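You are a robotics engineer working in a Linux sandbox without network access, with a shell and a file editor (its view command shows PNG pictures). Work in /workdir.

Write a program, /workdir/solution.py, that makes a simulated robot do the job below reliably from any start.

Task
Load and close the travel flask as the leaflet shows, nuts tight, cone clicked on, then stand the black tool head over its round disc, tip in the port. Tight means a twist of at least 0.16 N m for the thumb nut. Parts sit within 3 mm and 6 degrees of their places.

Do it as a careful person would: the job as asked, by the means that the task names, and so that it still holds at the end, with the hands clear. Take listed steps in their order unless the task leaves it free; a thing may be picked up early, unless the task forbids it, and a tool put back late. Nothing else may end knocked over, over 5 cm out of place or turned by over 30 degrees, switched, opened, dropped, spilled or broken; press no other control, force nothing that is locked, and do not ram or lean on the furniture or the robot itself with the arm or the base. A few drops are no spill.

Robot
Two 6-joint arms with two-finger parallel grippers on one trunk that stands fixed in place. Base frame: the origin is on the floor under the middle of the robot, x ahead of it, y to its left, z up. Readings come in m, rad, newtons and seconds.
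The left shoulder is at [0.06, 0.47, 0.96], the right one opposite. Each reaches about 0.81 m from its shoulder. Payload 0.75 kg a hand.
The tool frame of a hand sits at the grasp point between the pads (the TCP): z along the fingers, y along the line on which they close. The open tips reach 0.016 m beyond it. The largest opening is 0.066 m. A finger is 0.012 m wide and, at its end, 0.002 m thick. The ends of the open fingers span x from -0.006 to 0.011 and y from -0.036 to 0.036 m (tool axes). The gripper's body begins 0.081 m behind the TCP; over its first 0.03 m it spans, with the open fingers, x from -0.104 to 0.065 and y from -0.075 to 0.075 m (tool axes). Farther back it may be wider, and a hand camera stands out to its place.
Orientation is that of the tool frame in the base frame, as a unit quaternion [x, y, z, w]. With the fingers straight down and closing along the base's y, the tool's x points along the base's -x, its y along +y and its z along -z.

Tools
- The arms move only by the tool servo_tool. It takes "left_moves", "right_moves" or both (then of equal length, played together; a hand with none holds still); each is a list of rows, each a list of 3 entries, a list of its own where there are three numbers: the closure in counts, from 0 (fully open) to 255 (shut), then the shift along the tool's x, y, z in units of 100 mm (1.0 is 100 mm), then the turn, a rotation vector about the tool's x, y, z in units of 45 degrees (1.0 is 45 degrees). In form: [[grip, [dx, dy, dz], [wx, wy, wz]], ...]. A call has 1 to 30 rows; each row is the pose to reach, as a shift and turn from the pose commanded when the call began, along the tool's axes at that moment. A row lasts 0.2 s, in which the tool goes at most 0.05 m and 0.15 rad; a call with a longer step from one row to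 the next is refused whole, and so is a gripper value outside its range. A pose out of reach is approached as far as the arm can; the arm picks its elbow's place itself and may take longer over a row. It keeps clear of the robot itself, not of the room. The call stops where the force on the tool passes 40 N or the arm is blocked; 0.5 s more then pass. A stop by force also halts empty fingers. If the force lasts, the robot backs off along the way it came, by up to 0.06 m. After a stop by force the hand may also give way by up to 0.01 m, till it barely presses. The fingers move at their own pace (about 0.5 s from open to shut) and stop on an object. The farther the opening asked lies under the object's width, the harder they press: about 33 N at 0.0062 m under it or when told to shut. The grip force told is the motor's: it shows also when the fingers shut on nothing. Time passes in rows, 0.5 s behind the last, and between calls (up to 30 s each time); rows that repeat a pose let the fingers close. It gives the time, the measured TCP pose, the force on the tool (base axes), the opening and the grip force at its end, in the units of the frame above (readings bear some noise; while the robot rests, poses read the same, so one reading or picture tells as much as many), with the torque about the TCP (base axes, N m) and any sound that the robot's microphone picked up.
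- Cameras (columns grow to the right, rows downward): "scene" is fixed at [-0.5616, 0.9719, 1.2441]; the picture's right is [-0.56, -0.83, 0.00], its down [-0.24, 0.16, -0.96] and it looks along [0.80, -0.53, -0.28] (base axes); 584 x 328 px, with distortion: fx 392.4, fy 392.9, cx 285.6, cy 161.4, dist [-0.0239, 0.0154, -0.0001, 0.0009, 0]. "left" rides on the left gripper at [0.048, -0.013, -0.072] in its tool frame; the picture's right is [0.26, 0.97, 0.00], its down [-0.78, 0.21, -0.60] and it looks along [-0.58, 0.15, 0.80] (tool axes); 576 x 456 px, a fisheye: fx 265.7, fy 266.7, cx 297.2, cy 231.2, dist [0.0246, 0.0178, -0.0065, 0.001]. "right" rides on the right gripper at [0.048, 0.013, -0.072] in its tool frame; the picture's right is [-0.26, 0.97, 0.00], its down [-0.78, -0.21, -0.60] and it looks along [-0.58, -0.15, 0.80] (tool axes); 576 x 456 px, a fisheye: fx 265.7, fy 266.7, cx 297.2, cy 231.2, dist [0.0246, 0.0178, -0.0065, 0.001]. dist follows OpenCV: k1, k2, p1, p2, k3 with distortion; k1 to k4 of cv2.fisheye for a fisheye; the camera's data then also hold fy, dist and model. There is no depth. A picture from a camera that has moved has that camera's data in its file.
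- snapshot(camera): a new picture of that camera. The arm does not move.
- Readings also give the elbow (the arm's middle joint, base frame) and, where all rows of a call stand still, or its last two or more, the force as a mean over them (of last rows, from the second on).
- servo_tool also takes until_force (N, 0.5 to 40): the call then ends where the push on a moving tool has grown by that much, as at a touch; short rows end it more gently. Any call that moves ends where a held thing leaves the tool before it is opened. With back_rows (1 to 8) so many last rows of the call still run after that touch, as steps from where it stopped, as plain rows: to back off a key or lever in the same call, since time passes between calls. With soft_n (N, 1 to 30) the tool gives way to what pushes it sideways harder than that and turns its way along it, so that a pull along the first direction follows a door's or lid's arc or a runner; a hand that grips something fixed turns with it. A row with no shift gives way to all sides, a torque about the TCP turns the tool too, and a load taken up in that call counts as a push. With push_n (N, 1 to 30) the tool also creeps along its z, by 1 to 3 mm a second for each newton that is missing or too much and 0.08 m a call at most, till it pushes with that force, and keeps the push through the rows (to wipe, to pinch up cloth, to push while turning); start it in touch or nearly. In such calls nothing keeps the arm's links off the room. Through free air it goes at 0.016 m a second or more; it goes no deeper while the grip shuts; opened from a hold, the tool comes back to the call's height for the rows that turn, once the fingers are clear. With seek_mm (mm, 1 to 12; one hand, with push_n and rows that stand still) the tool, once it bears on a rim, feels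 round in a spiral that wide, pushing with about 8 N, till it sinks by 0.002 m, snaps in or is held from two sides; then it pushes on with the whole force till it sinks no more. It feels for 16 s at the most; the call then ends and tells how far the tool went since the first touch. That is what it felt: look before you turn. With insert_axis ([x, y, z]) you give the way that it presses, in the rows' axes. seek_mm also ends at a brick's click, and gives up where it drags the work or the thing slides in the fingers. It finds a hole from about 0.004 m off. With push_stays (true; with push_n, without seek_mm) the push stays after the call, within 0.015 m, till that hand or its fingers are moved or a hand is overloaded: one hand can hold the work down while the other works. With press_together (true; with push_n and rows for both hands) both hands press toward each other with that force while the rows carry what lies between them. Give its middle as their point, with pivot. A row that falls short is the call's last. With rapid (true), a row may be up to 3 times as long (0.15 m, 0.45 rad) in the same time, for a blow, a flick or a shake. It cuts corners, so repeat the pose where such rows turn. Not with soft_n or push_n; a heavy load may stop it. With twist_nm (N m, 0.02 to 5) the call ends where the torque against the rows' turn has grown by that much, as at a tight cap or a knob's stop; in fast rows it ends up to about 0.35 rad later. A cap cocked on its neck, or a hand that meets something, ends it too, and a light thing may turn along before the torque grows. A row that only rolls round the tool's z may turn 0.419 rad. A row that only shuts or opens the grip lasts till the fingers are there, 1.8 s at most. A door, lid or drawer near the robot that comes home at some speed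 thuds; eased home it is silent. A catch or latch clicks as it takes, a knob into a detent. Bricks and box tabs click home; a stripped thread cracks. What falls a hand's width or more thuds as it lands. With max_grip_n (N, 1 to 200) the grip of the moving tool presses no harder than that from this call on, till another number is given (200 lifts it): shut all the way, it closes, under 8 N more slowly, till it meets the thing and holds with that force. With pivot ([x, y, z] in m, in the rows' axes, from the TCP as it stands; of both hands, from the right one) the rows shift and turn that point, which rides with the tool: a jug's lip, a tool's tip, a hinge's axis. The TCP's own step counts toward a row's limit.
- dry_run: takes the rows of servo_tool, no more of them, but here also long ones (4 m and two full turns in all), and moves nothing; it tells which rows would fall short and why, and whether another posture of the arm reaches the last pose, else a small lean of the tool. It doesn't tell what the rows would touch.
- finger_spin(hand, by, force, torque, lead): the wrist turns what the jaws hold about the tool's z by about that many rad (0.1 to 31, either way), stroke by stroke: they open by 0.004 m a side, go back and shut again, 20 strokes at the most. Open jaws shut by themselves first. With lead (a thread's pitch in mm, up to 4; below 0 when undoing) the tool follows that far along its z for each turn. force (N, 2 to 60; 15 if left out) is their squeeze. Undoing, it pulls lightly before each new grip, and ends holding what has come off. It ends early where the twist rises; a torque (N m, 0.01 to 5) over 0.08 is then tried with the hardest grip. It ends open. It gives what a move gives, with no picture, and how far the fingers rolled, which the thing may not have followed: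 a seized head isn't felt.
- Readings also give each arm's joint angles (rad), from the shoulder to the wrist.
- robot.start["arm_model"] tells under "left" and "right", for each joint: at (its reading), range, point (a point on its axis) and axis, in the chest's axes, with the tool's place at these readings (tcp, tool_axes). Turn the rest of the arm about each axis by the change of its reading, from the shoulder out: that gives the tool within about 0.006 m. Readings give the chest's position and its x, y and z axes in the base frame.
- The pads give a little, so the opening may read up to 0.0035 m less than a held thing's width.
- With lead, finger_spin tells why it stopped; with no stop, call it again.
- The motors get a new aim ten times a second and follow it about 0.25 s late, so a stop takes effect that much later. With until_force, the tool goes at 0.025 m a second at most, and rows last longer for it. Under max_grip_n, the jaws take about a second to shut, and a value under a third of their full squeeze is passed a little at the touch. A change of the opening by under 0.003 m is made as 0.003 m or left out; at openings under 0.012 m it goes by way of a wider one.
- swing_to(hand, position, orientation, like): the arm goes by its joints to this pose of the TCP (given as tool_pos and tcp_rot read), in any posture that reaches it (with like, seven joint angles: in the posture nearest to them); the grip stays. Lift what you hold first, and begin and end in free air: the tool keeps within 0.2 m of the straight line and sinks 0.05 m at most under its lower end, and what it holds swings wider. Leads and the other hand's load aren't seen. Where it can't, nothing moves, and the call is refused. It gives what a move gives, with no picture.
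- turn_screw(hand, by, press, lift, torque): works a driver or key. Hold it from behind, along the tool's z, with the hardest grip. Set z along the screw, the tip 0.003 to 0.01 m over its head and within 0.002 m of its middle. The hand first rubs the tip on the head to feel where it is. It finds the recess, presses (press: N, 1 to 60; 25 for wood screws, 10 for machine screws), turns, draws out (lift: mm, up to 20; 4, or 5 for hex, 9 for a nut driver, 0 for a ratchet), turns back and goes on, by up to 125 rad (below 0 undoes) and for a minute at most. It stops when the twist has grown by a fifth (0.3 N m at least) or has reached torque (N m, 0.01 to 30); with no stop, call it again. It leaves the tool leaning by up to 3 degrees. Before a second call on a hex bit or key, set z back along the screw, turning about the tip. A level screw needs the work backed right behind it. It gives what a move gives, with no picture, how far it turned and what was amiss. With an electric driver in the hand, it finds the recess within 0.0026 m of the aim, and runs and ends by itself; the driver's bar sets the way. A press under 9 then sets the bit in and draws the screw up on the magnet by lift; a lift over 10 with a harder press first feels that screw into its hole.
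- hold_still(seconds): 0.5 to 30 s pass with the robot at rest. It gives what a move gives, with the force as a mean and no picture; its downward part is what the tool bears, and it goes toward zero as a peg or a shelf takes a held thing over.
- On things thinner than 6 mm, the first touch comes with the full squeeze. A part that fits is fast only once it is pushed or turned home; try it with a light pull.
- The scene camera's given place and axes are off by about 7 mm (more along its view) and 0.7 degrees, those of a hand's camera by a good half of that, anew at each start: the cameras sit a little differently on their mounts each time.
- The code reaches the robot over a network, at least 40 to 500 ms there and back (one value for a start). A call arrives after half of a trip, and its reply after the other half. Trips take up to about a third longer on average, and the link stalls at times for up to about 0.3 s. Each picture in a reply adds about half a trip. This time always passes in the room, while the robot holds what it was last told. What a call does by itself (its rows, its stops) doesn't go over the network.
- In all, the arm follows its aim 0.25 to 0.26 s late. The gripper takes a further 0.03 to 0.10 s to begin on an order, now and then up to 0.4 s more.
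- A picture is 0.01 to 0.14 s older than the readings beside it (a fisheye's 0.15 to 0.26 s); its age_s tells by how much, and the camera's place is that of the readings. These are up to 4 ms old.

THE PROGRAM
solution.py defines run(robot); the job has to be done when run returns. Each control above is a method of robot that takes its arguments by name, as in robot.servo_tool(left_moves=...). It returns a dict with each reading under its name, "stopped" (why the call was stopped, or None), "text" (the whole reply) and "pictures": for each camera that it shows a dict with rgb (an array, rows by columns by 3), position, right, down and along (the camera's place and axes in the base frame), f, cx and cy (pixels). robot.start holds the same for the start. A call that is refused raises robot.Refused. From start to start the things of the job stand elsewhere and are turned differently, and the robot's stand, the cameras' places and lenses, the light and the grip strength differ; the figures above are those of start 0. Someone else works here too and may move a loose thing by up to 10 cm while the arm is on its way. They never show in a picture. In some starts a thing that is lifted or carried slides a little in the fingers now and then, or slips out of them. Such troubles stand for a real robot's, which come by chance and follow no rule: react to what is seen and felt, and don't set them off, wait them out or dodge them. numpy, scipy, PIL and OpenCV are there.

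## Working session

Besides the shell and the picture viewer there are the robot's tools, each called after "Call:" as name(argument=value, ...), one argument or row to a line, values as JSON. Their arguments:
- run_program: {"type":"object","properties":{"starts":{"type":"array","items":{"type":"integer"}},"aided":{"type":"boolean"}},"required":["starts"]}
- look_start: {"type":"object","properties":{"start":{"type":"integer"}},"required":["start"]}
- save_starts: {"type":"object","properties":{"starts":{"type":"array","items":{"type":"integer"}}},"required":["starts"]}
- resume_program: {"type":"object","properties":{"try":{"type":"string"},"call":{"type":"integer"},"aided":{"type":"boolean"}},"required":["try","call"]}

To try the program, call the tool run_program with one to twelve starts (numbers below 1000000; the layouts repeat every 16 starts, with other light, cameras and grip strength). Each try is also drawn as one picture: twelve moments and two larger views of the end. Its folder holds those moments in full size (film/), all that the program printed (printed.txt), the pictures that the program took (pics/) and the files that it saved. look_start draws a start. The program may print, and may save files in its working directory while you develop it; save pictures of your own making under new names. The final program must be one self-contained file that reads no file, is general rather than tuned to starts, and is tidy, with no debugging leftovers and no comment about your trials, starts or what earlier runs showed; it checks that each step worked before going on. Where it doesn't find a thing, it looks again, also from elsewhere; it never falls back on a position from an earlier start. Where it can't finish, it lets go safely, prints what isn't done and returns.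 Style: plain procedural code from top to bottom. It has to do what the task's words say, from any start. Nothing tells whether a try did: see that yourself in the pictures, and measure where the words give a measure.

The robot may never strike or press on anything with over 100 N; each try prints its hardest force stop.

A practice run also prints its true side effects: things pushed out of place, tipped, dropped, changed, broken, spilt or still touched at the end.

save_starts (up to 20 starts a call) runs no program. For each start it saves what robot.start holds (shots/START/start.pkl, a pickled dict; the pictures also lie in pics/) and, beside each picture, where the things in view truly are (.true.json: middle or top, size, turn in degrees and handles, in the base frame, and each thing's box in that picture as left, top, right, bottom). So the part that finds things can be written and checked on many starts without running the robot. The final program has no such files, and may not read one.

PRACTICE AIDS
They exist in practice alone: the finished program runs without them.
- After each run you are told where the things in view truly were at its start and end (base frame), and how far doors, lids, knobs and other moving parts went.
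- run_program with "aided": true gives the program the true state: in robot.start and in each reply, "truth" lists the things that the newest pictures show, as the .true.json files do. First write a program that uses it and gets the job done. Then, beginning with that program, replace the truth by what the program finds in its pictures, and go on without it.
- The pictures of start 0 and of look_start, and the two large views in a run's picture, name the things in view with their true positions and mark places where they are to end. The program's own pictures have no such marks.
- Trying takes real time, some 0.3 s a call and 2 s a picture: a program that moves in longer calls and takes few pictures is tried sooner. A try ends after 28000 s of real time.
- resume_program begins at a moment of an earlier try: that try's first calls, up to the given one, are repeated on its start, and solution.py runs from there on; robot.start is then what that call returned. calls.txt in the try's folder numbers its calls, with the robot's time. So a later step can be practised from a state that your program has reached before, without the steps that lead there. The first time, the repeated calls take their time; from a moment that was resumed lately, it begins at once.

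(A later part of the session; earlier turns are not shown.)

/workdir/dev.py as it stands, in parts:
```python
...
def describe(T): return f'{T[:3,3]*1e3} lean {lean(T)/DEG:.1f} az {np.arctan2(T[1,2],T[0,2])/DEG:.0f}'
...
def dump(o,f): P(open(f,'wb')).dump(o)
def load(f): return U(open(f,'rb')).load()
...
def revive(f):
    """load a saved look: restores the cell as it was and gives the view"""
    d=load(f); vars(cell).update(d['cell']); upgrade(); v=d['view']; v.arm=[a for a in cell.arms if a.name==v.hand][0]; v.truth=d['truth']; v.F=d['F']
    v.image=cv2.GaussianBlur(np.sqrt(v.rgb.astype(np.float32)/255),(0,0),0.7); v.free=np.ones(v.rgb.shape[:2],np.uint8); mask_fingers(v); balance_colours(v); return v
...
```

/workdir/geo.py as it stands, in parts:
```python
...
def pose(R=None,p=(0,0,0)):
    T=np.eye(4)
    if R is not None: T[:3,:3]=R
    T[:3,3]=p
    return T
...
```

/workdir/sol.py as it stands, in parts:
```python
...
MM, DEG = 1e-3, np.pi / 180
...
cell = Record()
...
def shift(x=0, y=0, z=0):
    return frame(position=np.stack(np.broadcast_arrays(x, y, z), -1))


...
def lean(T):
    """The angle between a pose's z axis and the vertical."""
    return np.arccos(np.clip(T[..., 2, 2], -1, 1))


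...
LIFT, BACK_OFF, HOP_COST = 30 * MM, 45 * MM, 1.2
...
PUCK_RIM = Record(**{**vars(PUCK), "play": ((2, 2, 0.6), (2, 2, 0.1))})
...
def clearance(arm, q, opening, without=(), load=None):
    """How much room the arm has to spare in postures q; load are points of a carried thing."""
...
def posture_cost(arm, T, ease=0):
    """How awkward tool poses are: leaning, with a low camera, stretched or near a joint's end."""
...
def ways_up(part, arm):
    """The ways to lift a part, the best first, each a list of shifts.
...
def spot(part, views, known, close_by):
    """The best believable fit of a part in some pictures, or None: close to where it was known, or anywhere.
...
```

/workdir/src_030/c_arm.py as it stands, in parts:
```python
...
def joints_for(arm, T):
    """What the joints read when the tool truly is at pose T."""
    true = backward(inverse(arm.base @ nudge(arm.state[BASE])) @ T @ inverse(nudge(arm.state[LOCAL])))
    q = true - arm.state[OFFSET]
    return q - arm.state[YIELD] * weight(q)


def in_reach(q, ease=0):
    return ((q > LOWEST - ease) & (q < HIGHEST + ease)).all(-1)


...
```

```bash
cd /workdir && cat src/h_looking.py src/b_shapes.py
```

```text
# ---------------------------------------------------------------- looking

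def snap(arm):
    order("hold_still", seconds=0.5)
    return new_view(arm, cell.robot.snapshot(camera=arm.name)["pictures"][arm.name])


def look(arm):
    arm.view = snap(arm)
    localise(arm.view)
    balance_colours(arm.view)
    return arm.view


def viewpoint(arm, point, away, unlike=()):
    """A hand pose that shows a point from so far beyond the finger tips, and its cost."""
    poses = (shift(*point) @ ROUND[:, None] @ turn(Y, np.pi + np.arange(-50, 51, 10) * DEG)
             @ shift(0, 0, -away - FINGER_TIP)).reshape(-1, 4, 4)
    cost, q = posture_cost(arm, poses)
    fine = np.isfinite(cost)
    if fine.any():
        cost[fine] += np.where(clearance(arm, q[fine], FULL_OPENING) > 14 * MM, 0, np.inf)
    cost += np.where(poses[:, 2, 3] > 75 * MM, 0.1 * length(q - arm.q), np.inf)
    eyes = (poses @ arm.mount)[:, :3, 3]
    for view in unlike:
        cost += 2 * ramp(length(eyes - view.camera[:3, 3]), 90 * MM, 0)
    return poses[cost.argmin()], cost.min()


def look_at(point, away, unlike=(), arms=None):
    """Look at a point with whichever free hand sees it best."""
    options = [(*viewpoint(arm, point, away, unlike), arm) for arm in arms or cell.arms if not arm.part]
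    T, cost, arm = min(options, key=lambda option: option[1] + 0.3 * option[2].parked)
    if not np.isfinite(cost):
        return None
    travel(arm, T)
    set_opening(arm, FULL_OPENING)
    return look(arm)


def find_rings(view):
    """Learn how the flask is turned and which ring has which puck's colour. Tells whether all three show."""
    pucks = [part for part in cell.parts if part.shape is PUCK]
    turns = turn(Z, np.arange(-60, 60) * DEG)
    points = apply(turns[:, None] @ SEATS, circle(27.2 * MM, RING.height, 40)[:, :3]).reshape(-1, 40, 3)
    seen = visible(view, points.reshape(-1, 3), bodies()).reshape(-1, 40)
    match = np.array([(sample(likeness(view, puck.colour), project(view, points)) * seen).sum(1) / (seen.sum(1) + 5)
                      for puck in pucks]).reshape(len(pucks), len(turns), len(SEATS))
    best = match.max(2).sum(0).argmax()
    seats = match[:, best].argmax(1)
    note("rings", None, f"{best - 60} {seats} {match[:, best].max(1) * 100}")
    if len(set(seats)) < len(pucks) or match[:, best].max(1).min() < 0.2:
        return False
    cell.flask = turns[best]
    for puck, seat in zip(pucks, seats):
        puck.seat = SEATS[seat]
    return True


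def shows_flask(view):
    """Set the frame of the work where a picture seems to show the flask. Tells whether all else fits."""
    origin = spot_flask(view)
    for arm in cell.arms:
        arm.base = frame(position=arm.shoulder - origin)
    if localise(view) and view.support > 0.6:
        balance_colours(view)
        if find_rings(view):
            return True
    for arm in cell.arms:
        arm.base = frame(position=arm.shoulder)
        forget(arm)
    return False


def find_flask():
    """Look for the flask with the left hand's camera, from where it is and then from place to place."""
    arm = cell.arms[0]
    if shows_flask(new_view(arm, cell.robot.start["pictures"][arm.name])):
        return
    for x, y in ((0.3, 0.1), (0.38, 0.16), (0.32, 0.26), (0.32, -0.02), (0.42, 0.06)):
        swing(arm, backward(shift(*([x, y, 1.08] - arm.shoulder)) @ turn(Y, 172 * DEG)))
        if shows_flask(snap(arm)):
            return
    raise Trouble("the flask was not found")


def calibrate(arm):
    """Learn how a hand's camera sits, against the light board, and then where the arm stands."""
    views = []
    for attempt in range(4):
        travel(arm, viewpoint(arm, (0, (0.22 + 0.03 * attempt) * arm.side, 0), 0.16, views)[0])
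        for opening in (30 * MM, FULL_OPENING):
            set_opening(arm, opening)
            views.append(snap(arm))
        if calibrate_mount(arm, views):
            flask = look_at((-0.03, (0.06 + 0.03 * attempt) * arm.side, 0.05), 0.16, arms=[arm])
            if flask and flask.support > 0.55 and localise(views[-1]):
                balance_colours(views[-1])
                return [flask, views[-1]]
        forget(arm)
    raise Trouble(f"the {arm.name} hand's camera does not find the board")


def believable(found):
    return found is not None and found.support > 0.45 and found.colour > 0.15 and found.score > 0.85


def settle(part, views, found):
    """Fit a part on the bench again, moved along the line of sight till it rests there."""
    T, shape = found.pose, part.shape
    if T[2, 3] > 25 * MM:
        return found
    skin = apply(T, shape.skin)
    propped = np.ptp(ground(skin)) > 0 or min(distance(*body, skin).min() for body in PEGS + bodies([part])) < 3 * MM
    level = lean(T) < (22 if not propped else 10 if shape is NUT else 7) * DEG
    T = tipped(T, UP) if level else T
    sight = (T @ shape.middle - views[0].camera)[:3, 3]
    for _ in range(2):
        skin = apply(T, shape.skin)
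        T = shift(*sight / -sight[2] * np.clip((skin[:, 2] - ground(skin)).min(), -5 * MM, 5 * MM)) @ T
    rested = fit_part(part, views, T, (1, 1, 0.5) if level else 0.5, (0.05, 0.05, 0.3) if level else (2, 2, 0.1))
    return rested if rested.score > found.score - (0.25 if level else 0.1) else found


def refit(part, views):
    """Fit a part near its known place, and tell whether it is still there."""
    views = [prospect(view, part) for view in views]
    found = fit_part(part, views, part.pose, 3, (part.shape.wobble / 2,) * 2 + (0.1,))
    found = settle(part, views, found)
    if part.shape is LID:
        found.pose = turn_lid(views, found.pose)
    note("refit", part, found)
    if believable(found):
        part.pose = found.pose
    return believable(found)


def spot(part, views, known, close_by):
    """The best believable fit of a part in some pictures, or None: close to where it was known, or anywhere.

    A part that was known to be aloft may have fallen into the flask or onto it.
    """
    fits, area = [], BENCH_TOP
    if close_by:
        part.pose, area = known, (known @ part.shape.middle)[:2, 3] + [[-0.14], [0.14]]
        seen = [prospect(view, part) for view in views]
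        fits.append(settle(part, seen, best_fit(part, seen, [known] * 10, 6, (10, 10, 0.1))))
        fits[0].score -= 0.2
    part.pose = None
    fits.append(detect(part, views, *area))
    if over_flask(known):
        fits += [detect(part, views, *cell.flask[:2, 3] + [[-0.11], [0.11]], level)
                 for level in (FLOOR + 3 * MM, FLANGE + LID_TOP / 2)]
    note("search", part, max(filter(None, fits), key=lambda found: found.score, default=None))
    return max(filter(believable, fits), key=lambda found: found.score, default=None)


def over_flask(T):
    return T is not None and T[Z, 3] > FLOOR / 2 and length((T - cell.flask)[:2, 3]) < FLASK.radius + 60 * MM


def search(part, views=()):
    """Find a part that is not where it was: in the pictures at hand, close by, then from place to place."""
    known, views = part.pose, list(views)
    points = [(x, y, 0) for y in (-0.2, -0.36, 0.2, 0, -0.5) for x in (-0.08, 0.12)]
    if known is not None:
        near = (known @ part.shape.middle)[:3, 3] * [1, 1, 0]
        points = [near, near] + sorted(points, key=lambda point: length(point - near))
    if over_flask(known):
        points = [cell.flask[:3, 3] + FLANGE * UP] * 3 + points[1:]
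    for attempt, point in enumerate([None] + points):
        view = point is not None and look_at(point, 0.15 - point[Z] / 2, views)
        if view and view.localised:
            views.append(view)
        if len(views) > over_flask(known):
            found = spot(part, views[-4:], known, known is not None and attempt < 3)
            if found:
                part.pose = found.pose
                return
    raise Trouble(f"the {part.name} was not found")


def others_moved(view, but):
    """Whether a picture shows that other loose parts have been moved; their new places are kept."""
    moved = False
    for part in cell.parts:
        if part is but or part.pose is None or part.seated or length((part.pose - view.camera)[:3, 3]) > 0.25:
            continue
        seen, known = prospect(view, part), part.pose
        if (visible(view, apply(known, part.shape.skin), seen.others).mean() > 0.8
                and np.subtract(*colour_match(seen, part.shape, known)[:2]) < 0.15 and not refit(part, [view])):
            part.pose = None
            found = detect(part, [view], known[:2, 3] - 0.13, known[:2, 3] + 0.13)
            note("search other", part, found)
            part.pose = found.pose if believable(found) else known
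            moved |= length((part.pose - known)[:2, 3]) > 10 * MM
    return moved


def slide_flask(slide):
    """Move the flask's known place, and with it all that it carries."""
    cell.flask = slide @ cell.flask
    for part in cell.parts:
        if part.seated:
            part.pose = slide @ part.pose


def fit_flask(view, doubt):
    """Fit the flask by its rims, rings and riders, within so many mm and degrees. Tells whether it was found."""
    riders = bodies([part for part in cell.parts if not part.seated])
    rings = [cell.flask @ part.seat for part in cell.parts if part.shape is PUCK and not part.seated]

    def edges(T, view):
        slide = T @ inverse(cell.flask)
        seen = Record(**{**vars(view), "camera": inverse(slide) @ view.camera})
        eye = seen.camera[:3, 3]
        curve = np.vstack([flask_edges(eye)] + [outline(RING, ring, eye) for ring in rings])
        return apply_to_curve(slide, curve[visible(seen, curve[:, :3], riders)])

    found = max((fit(edges, [view], cell.flask, spread((doubt, doubt, 0.5), (0.1, 0.1, doubt)), seed=seed)
                 for seed in range(doubt)), key=lambda each: each.support)
    note("flask", None, f"{gap(np.eye(4), found.pose) * [1e3, 1e3, 1e3, 57, 57, 57]} sup {found.support:.2f} n {found.count}")
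    if found.support > 0.5:
        slide_flask(cell.flask @ nudge(gap(cell.flask, found.pose) * [1, 1, 0, 0, 0, 1]) @ inverse(cell.flask))
    return found.support > 0.5


def follow_flask():
    """Find the flask again, since it may have slid on the board."""
    cell.flask_still, views = False, []
    for doubt in (3, 8, 16):
        view = look_at((cell.flask @ shift(z=FLANGE))[:3, 3], 0.13, views)
        if view and fit_flask(view, doubt):
            cell.flask_still = True
            return
        views += [view] if view else []
    raise Trouble("the flask was lost from sight")


def turn_lid(views, T):
    """The lid's pose T, turned so that its holes lie on dark spots if the pictures show any."""
    angles = np.arange(0, 180, 0.25) * DEG
    spots = np.vstack([circle(r * MM, LID_TOP, 8, y=y)[:, :3] for y in (-STUD_OFFSET, STUD_OFFSET) for r in (1.8, 5)])
    points, darkness = apply(T @ turn(Z, angles), spots), 0
    for view in views:
        pixels = project(view, points)
        shade = sample(view.image, pixels).mean(-1).reshape(-1, 2, 2, 8)
        seen = visible(view, points.reshape(-1, 3), view.others).reshape(-1, 2, 16).all(-1)
        darkness = darkness + (seen * np.maximum(shade[:, :, 1].min(-1) - shade[:, :, 0].mean(-1), 0)).sum(1)
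    return T @ turn(Z, (angles[darkness.argmax()] + np.pi / 2) % np.pi - np.pi / 2) if darkness.max() > 0.06 else T


def survey():
    """Look over the board with both hands and find all parts."""
    left, right = cell.arms
    views = calibrate(left)
    fit_flask(views[0], 3)
    right.base = shift(*left.state[BASE][:3]) @ right.base
    views += calibrate(right)
    for point in ((0.15, -0.19, 0), (0.05, -0.36, 0), (-0.1, -0.38, 0), (-0.11, -0.24, 0)):
        views.append(look_at(point, 0.15, arms=[right]))
    views = [view for view in views if view and view.localised]
    for part in cell.parts:
        found = detect(part, views)
        if believable(found):
            part.pose = found.pose
    for part in cell.parts:
        if part.pose is None:
            search(part)
# ---------------------------------------------------------------- shapes of the things

CELL_SIZE, HALO = 0.5 * MM, 60 * MM
BENCH, FLANGE, FLOOR, STUD_TOP, STUD_OFFSET = -8 * MM, 88 * MM, 36 * MM, 112 * MM, 83.1 * MM
LID_TOP, RECESS, DISC_TOP = 12 * MM, 6 * MM, 8 * MM
BOARD = np.array([[-108.6, -379.1], [108.6, 328.5]]) * MM
BENCH_TOP = np.array([[-150, -560], [250, 350]]) * MM

# Boxes that the hands stay out of: bench, board, console, leaflet stand, lamps, dewar, pegs.
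FURNITURE = np.array([
    [[-152, -1200, -300], [900, 900, -8]],
    [[-110, -380, -9], [110, 330, 0]],
    [[255, -700, -9], [900, 900, 190]],
    [[-152, 365, -9], [900, 900, 190]],
    [[152, -440, -9], [255, -368, 170]],
    [[100, -600, -9], [255, -448, 170]],
    [[-200, -1200, -9], [900, -640, 190]],
    [[-51, -280, -1], [-45, -274, 8]],
    [[-75, -228, -1], [-69, -222, 8]],
]) * MM
# In the robot's base frame: the board's top, and the front edge and top of the plate that carries the arms.
BOARD_HEIGHT, PLATE_FRONT, PLATE_TOP = 0.808, 0.176, 0.846


def solid(profile, rims, sides):
    """A turned body from its (radius, height) profile in mm.

    rims and sides name the corners and stretches of the profile that show as edges.
    """
    profile = np.array(profile, float) * MM
    radius, height = profile.max(0)
    filled = np.zeros((round((height + 2 * HALO) / CELL_SIZE), round((radius + HALO) / CELL_SIZE)), np.uint8)
    cv2.fillPoly(filled, [np.round((profile + [0, HALO]) / CELL_SIZE * 16).astype(np.int32)], 1, shift=4)
    outside, inside = (cv2.distanceTransform(image, cv2.DIST_L2, 5) for image in (1 - filled, filled))
    field = np.where(filled, 1 - inside, outside) * CELL_SIZE
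    skin = []
    for a, b in zip(profile, np.roll(profile, -1, 0)):
        for r, z in np.linspace(a, b, int(length(b - a) / (14 * MM)) + 1, endpoint=False):
            skin.append(circle(r, z, int(np.clip(r / (0.9 * MM), 1, 32)))[:, :3])
    return Record(profile=profile, rims=rims, sides=sides, radius=radius, height=height, field=field,
                  skin=np.vstack(skin), middle=shift(z=height / 2), size=np.hypot(radius, height / 2),
                  holes=np.zeros((0, 6)), bare=None, hull=None)


PUCK = solid([(0, 0), (24.5, 0), (24.8, 1.5), (24.75, 16.1), (6.1, 16.1), (6.1, 44.1), (0, 44.1)], [2, 3, 5], [2, 4])
NUT = solid([(2.6, 0), (7, 0), (7, 5.3), (12, 5.3), (11.8, 15.3), (2.6, 15.3)], [0, 1, 3, 4, 5], [1, 3])
CONE = solid([(13, 0), (26.5, 0), (26.9, 0.6), (26.9, 3), (18.8, 27.6), (8.7, 27.8), (6.2, 25), (6.2, 12), (13, 12)],
             [2, 4, 5, 6], [3])
DISC = solid([(7.1, 0), (55, 0), (55, 8.2), (13, 8.2), (13, 19.7), (7.1, 19.8)], [2, 4, 5], [3])
LID = solid([(48, 0), (96.5, 0), (96.5, 11), (96.1, 11.7), (58.5, 12), (56.5, 10), (56.5, 6.2), (47.8, 6.2)],
            [0, 3, 7], [])
LID.holes = np.vstack([circle(2.55 * MM, LID_TOP, 16, y=y) for y in (-STUD_OFFSET, STUD_OFFSET)])
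# Circles within which a part does not show its colour.
CONE.bare, LID.bare = (18.8 * MM, 27.6 * MM), (48 * MM, RECESS)
TOOL = solid([(0, 0), (6, 0), (6, 30), (5, 30), (5, 45.7), (14.75, 45.7), (14.75, 136), (20, 142), (20, 151.8),
              (28.1, 151.8), (28.3, 184), (26, 185), (0, 185)], [1, 5, 7, 9, 10], [1, 5, 9])
# All that the nub on the tool head's side may take up, whichever way it points.
TOOL.hull = solid([*TOOL.profile[:10] / MM, (39, 157), (39, 175), *TOOL.profile[10:] / MM], [], [])
FLASK = solid([(0, 0), (80, 0), (80, 50), (98, 50), (98, 87), (96.8, 88.2), (68.4, 88.4), (68, 87), (68, 36),
               (0, 36)], [], [])
STUD = solid([(0, 0), (2.5, 0), (2.5, 24), (0, 24)], [2], [1])


def describe_part(shape, weight, postures, tries, wobble, rests=(), play=((1.2, 0.5, 0.6), (0.7, 3, 0.1))):
    """Give a shape the traits of a loose part.

    postures are the ways it may be found lying: lean in degrees, in how many directions, and the
    odds. So many guesses at its pose are tried, each good to wobble degrees. rests are the leans at
    which it can be let go while it is set upright, and play the mm and degrees by which it shifts
    in a closing hand.
    """
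    vars(shape).update(weight=weight, balance=shape.middle, postures=postures, tries=tries, wobble=wobble,
                       rests=rests, play=play)


describe_part(PUCK, 0.8, [(0, 1, 1), (18, 6, 0.85), (90, 10, 0.5), (122, 10, 0.5)], 12, 8, (45, 90))
describe_part(NUT, 0.3, [(0, 1, 1), (45, 8, 0.7), (90, 8, 0.7), (180, 1, 0.6), (135, 8, 0.4)], 40, 12, (46, 100))
describe_part(CONE, 0.5, [(0, 1, 1), (16, 6, 0.7), (180, 1, 0.5), (108, 10, 0.4)], 14, 7, (45, 108))
describe_part(DISC, 1.1, [(0, 1, 1)], 3, 3)
describe_part(LID, 2.8, [(0, 1, 1)], 3, 2, play=((1.5, 1.5, 0.5), (0.4, 0.4, 1.5)))
describe_part(TOOL, 5.5, [(83, 48, 1)], 10, 3, (83,), ((2, 1, 2), (4, 6, 0.1)))
TOOL.balance = shift(z=133 * MM)

RING = solid([(25.4, 0), (29, 0), (29, 7.2), (25.4, 7.2)], [2, 3], [])
SEATS = turn(Z, np.arange(3) * 120 * DEG) @ shift(36 * MM, 0, FLOOR)
PEG = solid([(0, 0), (2.5, 0), (2.5, 8), (0, 8)], [], [])
PEGS = [(PEG, shift(-48 * MM, -277 * MM)), (PEG, shift(-72 * MM, -225 * MM))]
FIXTURES = [(FLASK, np.eye(4)), (STUD, shift(0, -STUD_OFFSET, FLANGE)), (STUD, shift(0, STUD_OFFSET, FLANGE))]


def distance(shape, T, points):
    """How far points lie outside a body at pose T; 0 or less within it."""
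    local = (points - T[:3, 3]) @ T[:3, :3]
    rows = np.clip((local[..., 2] + HALO) / CELL_SIZE + 0.5, 0, shape.field.shape[0] - 1)
    columns = np.minimum(np.hypot(local[..., 0], local[..., 1]) / CELL_SIZE + 0.5, shape.field.shape[1] - 1)
    return shape.field[rows.astype(int), columns.astype(int)]


def screened(shape, T, eye, points):
    """Which points a body at pose T hides from the eye."""
    way = unit(eye - points)
    to_middle = (T @ shape.middle)[:3, 3] - points
    along = (to_middle * way).sum(1)
    half = np.sqrt(np.maximum(shape.size ** 2 - (to_middle ** 2).sum(1) + along ** 2, 0))
    near, far = np.maximum(along - half, 0.7 * MM), np.minimum(along + half, length(eye - points))
    hidden = far > near
    depth = near[hidden, None] + (far - near)[hidden, None] * np.linspace(0, 1, 60) ** 1.5
    hidden[hidden] = (distance(shape, T, points[hidden, None] + way[hidden, None] * depth[..., None]) < 0).any(1)
    return hidden


def outline(shape, T, eye):
    """The edges of a body at pose T that face the eye, as points with tangents."""
    local = apply(inverse(T), [eye])[0]
    curves = [shape.holes]
    for r, z in shape.profile[shape.rims]:
        curves.append(circle(r, z, int(np.clip(r / (0.45 * MM), 14, 90))))
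    for i in shape.sides:
        (r0, z0), (r1, z1) = shape.profile[i:i + 2]
        cosine = (r0 + (local[2] - z0) * (r1 - r0) / (z1 - z0)) / (length(local[:2]) + 1e-9)
        if abs(cosine) < 0.93:
            for a in np.arctan2(local[1], local[0]) + np.arccos(cosine) * np.array([-1, 1]):
                curves.append(line((r0 * np.cos(a), r0 * np.sin(a), z0), (r1 * np.cos(a), r1 * np.sin(a), z1),
                                   int(3 + abs(z1 - z0) / (4 * MM))))
    curve = apply_to_curve(T, np.vstack(curves))
    return curve[~screened(shape, T, eye, curve[:, :3])]


def ground(points):
    """The height of the board or the bench under points."""
    on_board = ((points[..., :2] > BOARD[0]) & (points[..., :2] < BOARD[1])).all(-1)
    return np.where(on_board, 0, BENCH)


# A finger in cross sections, in mm: z, its span in x, and its span outward from the grip.
# FINGER has some room to spare, FINGER_SEEN is what the camera sees of it.
FINGER = np.array([(16, -4, 9, 0, 2.5), (10, -6, 11, 0, 4.5), (3, -9, 12, 0, 8), (-5, -12, 14, 0, 11),
                   (-14, -15, 16, 0, 15), (-25, -19, 19, 0, 20), (-37, -23, 23, 0, 24), (-50, -27, 27, 0, 27),
                   (-68, -22, 22, 0, 30)]) * MM
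FINGER_SEEN = np.array([(16, -1.4, 7, 0, 2.3), (14, -2.3, 8.5, 0.1, 3.2), (-5, -9.2, 12.4, 2, 11.3),
                        (-25, -16.4, 16.4, 4, 19.8), (-37, -20.8, 22.5, 5.1, 27), (-50, -26, 27, 6.4, 31),
                        (-68, -24, 22, 7, 45)]) * MM
PAD_MIDDLE, FINGER_TIP, FULL_OPENING = 2.5 * MM, 16 * MM, 66 * MM


def box_skin(low, high):
    """Points on the faces of a box given in mm."""
    counts = [int((b - a) / 22) + 2 for a, b in zip(low, high)]
    grid = np.stack(np.meshgrid(*map(np.linspace, low, high, counts)), -1).reshape(-1, 3)
    return grid[((grid == low) | (grid == high)).any(1)] * MM


# The gripper's rail, its two cameras and the wrist.
PALM = np.vstack([box_skin((-32, -75, -102), (20, 75, -70)), box_skin((36, -28, -90), (65, 28, -64)),
                  box_skin((-108, -22, -138), (-50, 22, -88)), box_skin((-32, -42, -200), (32, 42, -135))[::2]])


def finger_points(opening, sections=FINGER):
    """Points round the cross sections of both fingers: finger, section, point, xyz."""
    z, low, high, inner, outer = sections.T[..., None]
    across, out = np.array([[0, 0.5, 1, 1, 0.5, 0], [0, 0, 0, 1, 1, 1]])
    one = np.stack(np.broadcast_arrays(low + (high - low) * across, opening / 2 + inner + (outer - inner) * out, z), -1)
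    return np.stack([one, one * [1, -1, 1]])


def finger_edges(opening):
    """The edges of the fingers that their hand's camera sees."""
    one = np.vstack([line((8.25, 2.72, 15), (16.41, 19.68, -25), 20), line((-21.72, 5.47, -40), (-2.32, 0.16, 14), 30),
                     line((-1.2, -0.1, 16), (6.2, -0.05, 16), 6)])
    one[:, :3] = one[:, :3] * MM + [0, opening / 2, 0]
    return np.vstack([one, one * [1, -1, 1, -1, 1, -1]])
```

View /workdir/v/a.jpg

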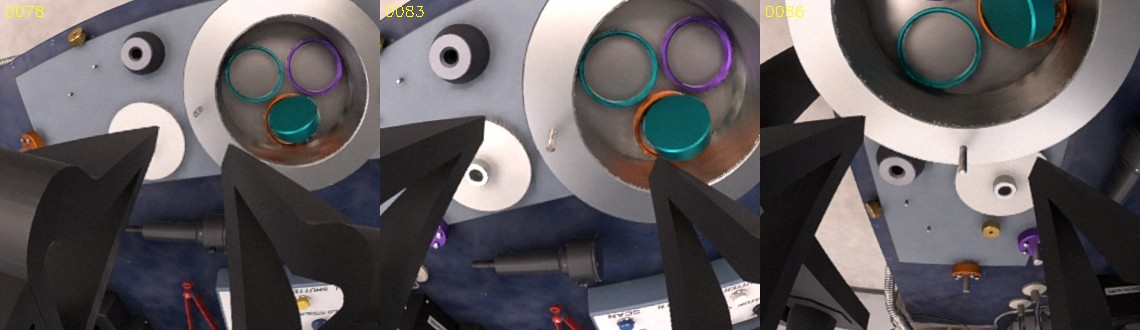

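```bash
cd /workdir && export OMP_NUM_THREADS=1 && cat > t32.py <<'EOF'
from dev import *
import pickle
sol.note=lambda *a:None
d,ns,name=('030_start88',(78,83,86),'teal puck')
V=[revive(f'runs/{d}/lk/{n:04d}.pkl') for n in ns]; revive(f'runs/{d}/lk/{ns[0]:04d}.pkl')
for v in V: v.arm=[a for a in cell.arms if a.name==v.hand][0]
p=[p for p in cell.parts if p.name==name][0]; known=p.pose
if os.path.exists('p88.pkl'): p.pose=pickle.load(open('p88.pkl','rb'))
else:
    p.pose=spot(p,V[:2],known,True).pose; pickle.dump(p.pose,open('p88.pkl','wb'))
print(describe(p.pose)); p.shape=PUCK_RIM
lift=ways_up(p,cell.arms[0])[-1][-1]; print(lift[:3,3])
poses=(p.pose@p.shape.spins@p.shape.grips[:,None]).reshape(-1,4,4)
arm=cell.arms[0]
for T in poses:
    if lean(T)<110*DEG: continue
    c,q=posture_cost(arm,T[None],0.05)
    aw=[joints_for(arm,a[None]) for a in (lift@T,T@shift(z=-BACK_OFF))]
    print(f'lean {180-lean(T)/DEG:.0f} z {T[:3,2].round(2)} x {T[:3,0].round(2)} c {c[0]:.1f} q {q[0].round(2)} aw {[bool(in_reach(a,0.05)[0]) for a in aw]} clr {clearance(arm,q,p.shape.opening,[p])[0]*1000:.1f}')
EOF
python3 t32.py; cat src/c_arm.py
```

```text
[20.3 -1.1 66.6] lean 121.8 az 23
[0.  0.  0.1]
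lean 55 z [-0.6  0.5 -0.6] x [-0.1 -0.8 -0.6] c inf q [-0.6  1.3  0.2  0.2  2.6 -2.3] aw [False, False] clr -13.0
lean 67 z [-0.6  0.7 -0.4] x [-0.2 -0.6 -0.8] c inf q [-0.7  1.4  0.2  0.5  2.7 -2. ] aw [False, False] clr -15.8
lean 63 z [ 0.1 -0.9 -0.5] x [ 0.6 -0.3  0.7] c 1.2 q [-0.2  0.6  1.8 -1.4  1.  -1.5] aw [True, True] clr -16.5
lean 52 z [-0.1 -0.8 -0.6] x [ 0.6 -0.5  0.6] c 0.8 q [-0.3  0.6  1.6 -1.   1.1 -1.9] aw [True, True] clr -14.2
lean 41 z [-0.2 -0.6 -0.8] x [ 0.6 -0.7  0.4] c 0.5 q [-0.3  0.7  1.3 -0.7  1.3 -2.1] aw [True, True] clr -16.2
lean 34 z [-0.4 -0.4 -0.8] x [ 0.5 -0.8  0.2] c 0.4 q [-0.4  0.8  1.  -0.5  1.6 -2.3] aw [True, True] clr -8.2
lean 32 z [-0.5 -0.2 -0.8] x [ 0.4 -0.9 -0. ] c inf q [-0.5  1.1  0.4 -0.4  2.  -2.5] aw [False, False] clr -10.1
lean 36 z [-0.6  0.1 -0.8] x [ 0.2 -0.9 -0.2] c inf q [-0.5  1.2  0.2 -0.2  2.3 -2.5] aw [False, False] clr -3.3
lean 44 z [-0.6  0.3 -0.7] x [ 0.1 -0.9 -0.5] c inf q [-0.6  1.3  0.2 -0.1  2.4 -2.4] aw [False, False] clr -12.5
lean 63 z [ 0.1 -0.9 -0.5] x [-0.6  0.3 -0.7] c 2.2 q [-0.2  0.6  1.8 -1.4  1.   1.6] aw [True, True] clr -17.0
lean 52 z [-0.1 -0.8 -0.6] x [-0.6  0.5 -0.6] c 1.5 q [-0.3  0.6  1.6 -1.   1.1  1.3] aw [True, True] clr -14.2
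lean 41 z [-0.2 -0.6 -0.8] x [-0.6  0.7 -0.4] c 0.9 q [-0.3  0.7  1.3 -0.7  1.3  1. ] aw [True, True] clr -15.1
lean 34 z [-0.4 -0.4 -0.8] x [-0.5  0.8 -0.2] c 0.5 q [-0.4  0.8  1.  -0.5  1.6  0.8] aw [True, True] clr -7.4
lean 32 z [-0.5 -0.2 -0.8] x [-0.4  0.9  0. ] c inf q [-0.5  1.2  0.2 -0.4  2.1  0.6] aw [False, False] clr -10.1
lean 36 z [-0.6  0.1 -0.8] x [-0.2  0.9  0.2] c inf q [-0.5  1.2  0.2 -0.2  2.3  0.6] aw [False, False] clr -3.5
lean 44 z [-0.6  0.3 -0.7] x [-0.1  0.9  0.5] c inf q [-0.6  1.3  0.2 -0.1  2.4  0.7] aw [False, False] clr -14.5
lean 55 z [-0.6  0.5 -0.6] x [0.1 0.8 0.6] c inf q [-0.6  1.3  0.2  0.2  2.6  0.9] aw [False, False] clr -17.5
lean 67 z [-0.6  0.7 -0.4] x [0.2 0.6 0.8] c inf q [-0.7  1.4  0.2  0.5  2.7  1.1] aw [False, False] clr -15.5
# ---------------------------------------------------------------- model of an arm

ELBOW_OFFSET, UPPER_ARM, FOREARM, HAND = 0.05955, 0.3, 0.3, 0.1997
WAIST, SHOULDER, ELBOW, ROLL = np.eye(6)[[0, 1, 2, 5]]
# The ends of the joints, and the narrower range in which work is planned.
JOINT_ENDS = np.array([[-3.05, -1.81, 0.25, -3.05, -1.83, -3.05], [3.05, 1.218, 3.1, 3.05, 2.195, 3.05]])
LOWEST = np.array([-1.7, -1.0, 0.56, -1.9, 0.3, -2.99])
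HIGHEST = np.array([1.7, 1.15, 2.8, 1.9, 2.12, 2.99])
# The shoulder torques between which lifting turns from easy to impossible.
SHOULDER_STRAIN = 13.4, 14.25
# How far each joint gives way per newton metre, and how far friction holds it back: with no load,
# and as a share of what it gives way.
SAG = np.array([2.64, 2.64, 2.64, 7, 7, 7]) * 1e-3
SLACK, LOADED_SLACK = np.array([3.3, 2.45, 2.45, 1.8, 1.8, 4]) * 1e-3, 0.52

# What an arm learns about itself from its pictures: where its shoulder stands, the offsets of its
# joint readings, how its joints yield to weight, the error left near the present pose, and how
# its camera sits.
BASE, OFFSET, YIELD, LOCAL, MOUNT = (slice(i, i + 6) for i in range(0, 30, 6))
DOUBT = np.r_[[12 * MM] * 2, 6 * MM, [0.4 * DEG] * 2, 2 * DEG,
              np.array([1.2, 1.2, 1.5, 2, 1.5, 3]) * DEG,
              np.array([0.01, 0.08, 0.3, 0.8, 0.8, 0.01]) * DEG,
              [0.8 * MM] * 3, [0.2 * DEG] * 3,
              [4 * MM] * 3, [0.3 * DEG] * 3]


def links(q):
    """The poses of elbow, wrist and tool as seen from the shoulder, for joint angles q."""
    q = np.moveaxis(np.asarray(q), -1, 0)
    elbow = turn(Z, q[0]) @ turn(Y, q[1]) @ shift(ELBOW_OFFSET, 0, UPPER_ARM)
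    wrist = elbow @ turn(Y, q[2]) @ shift(z=FOREARM) @ turn(Z, q[3])
    return elbow, wrist, wrist @ turn(Y, q[4]) @ turn(Z, q[5]) @ shift(z=HAND)


def forward(q):
    return links(q)[2]


def backward(T):
    """The joint angles for a tool pose as seen from the shoulder; straight if it is too far."""
    wrist = T[..., :3, 3] - HAND * T[..., :3, 2]
    upper, crank = np.hypot(ELBOW_OFFSET, UPPER_ARM), np.arctan2(ELBOW_OFFSET, UPPER_ARM)
    bend = np.arccos(np.clip((length(wrist) ** 2 - upper ** 2 - FOREARM ** 2) / (2 * upper * FOREARM), -1, 1))
    waist = np.arctan2(wrist[..., 1], wrist[..., 0])
    shoulder = (np.arctan2(length(wrist[..., :2]), wrist[..., 2]) - crank
                - np.arctan2(FOREARM * np.sin(bend), upper + FOREARM * np.cos(bend)))
    rest = turn(Y, -shoulder - bend - crank) @ turn(Z, -waist) @ T
    return np.stack([waist, shoulder, bend + crank, np.arctan2(rest[..., 1, 2], rest[..., 0, 2]), lean(rest),
                     np.arctan2(rest[..., 2, 1], -rest[..., 2, 0])], -1)


def joint_axes(q):
    """For each joint a point on its axis and the axis' direction."""
    elbow, wrist, tool = links(q)
    at_elbow, at_wrist = elbow[..., :3, 3], wrist[..., :3, 3]
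    points = np.stack([0 * at_elbow, 0 * at_elbow, at_elbow, at_wrist, at_wrist, at_wrist], -2)
    axes = np.stack([0 * at_elbow + UP, elbow[..., :3, 1], elbow[..., :3, 1], wrist[..., :3, 2], wrist[..., :3, 1],
                     tool[..., :3, 2]], -2)
    return points, axes


def torques(q, point, force):
    """The torque about each joint of a force that acts at a point of the hand."""
    points, axes = joint_axes(q)
    return (np.cross(point[..., None, :] - points, force) * axes).sum(-1)


def weight(q):
    """The torque of the arm's own weight about each joint."""
    elbow, wrist, tool = (T[..., :3, 3] for T in links(q))
    return (torques(q, elbow / 2, -7.8 * UP) * (np.arange(6) < 2)
            + torques(q, (elbow + wrist) / 2, -7.8 * UP) * (np.arange(6) < 3)
            + torques(q, (wrist + tool) / 2, -8.8 * UP))


def tool_pose(arm, q=None, state=None):
    """Where the tool truly is when the joints read q."""
    q = arm.q if q is None else q
    state = arm.state if state is None else state
    true = q + state[..., OFFSET] + state[..., YIELD] * weight(q)
    return arm.base @ nudge(state[..., BASE]) @ forward(true) @ nudge(state[..., LOCAL])


def camera_pose(arm, q=None, state=None):
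    state = arm.state if state is None else state
    return tool_pose(arm, q, state) @ arm.mount @ nudge(state[..., MOUNT])


def joints_for(arm, T):
    """What the joints read when the tool truly is at pose T."""
    true = backward(inverse(arm.base @ nudge(arm.state[BASE])) @ T @ inverse(nudge(arm.state[LOCAL])))
    q = true - arm.state[OFFSET]
    return q - arm.state[YIELD] * weight(q)


def in_reach(q, ease=0):
    return ((q > LOWEST - ease) & (q < HIGHEST + ease)).all(-1)


def take_readings(reply):
    """Keep each arm's readings; the tool's position refines the coarsely rounded joint angles."""
    for arm in cell.arms:
        q = np.array(reply[arm.name + "_joint angles"])[[0, 1, 3, 4, 5, 6]] * arm.signs
        tool = forward(q)[:3, 3]
        slope = torques(q, np.tile(tool, (3, 1)), np.eye(3)[:, None])
        miss = np.array(reply[arm.name + "_tool_pos"]) - arm.shoulder - tool
        arm.q = q + slope.T @ np.linalg.solve(slope @ slope.T + 0.2 ** 2 * np.eye(3), miss)
        arm.opening = reply[arm.name + "_width"]
        arm.force = np.array(reply.get(arm.name + "_mean force", reply[arm.name + "_wrist_force"]))


def forget(arm):
    arm.state, arm.doubt, arm.looked_from = np.zeros(30), np.diag(DOUBT ** 2), None


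def new_arm(name, side):
    right, along = np.array([0.2563 * side, 0.9666, 0]), np.array([-0.5768, 0.153 * side, 0.8024])
    axes = Rotation.from_matrix(np.c_[right, np.cross(along, right), along]).as_matrix()
    shoulder = np.array([0.06, 0.47 * side, 0.96])
    return Record(name=name, side=side, shoulder=shoulder, signs=np.array([-side, 1, 1, -side, 1, -side]),
                  base=frame(position=shoulder), mount=frame(axes, (0.0484, -0.013 * side, -0.0723)),
                  state=np.zeros(30), doubt=np.diag(DOUBT ** 2), looked_from=None, parked=False, grip=0, part=None,
                  aim=None, aim_known=False, view=None, board_colour=np.array([150, 160, 175]))
```

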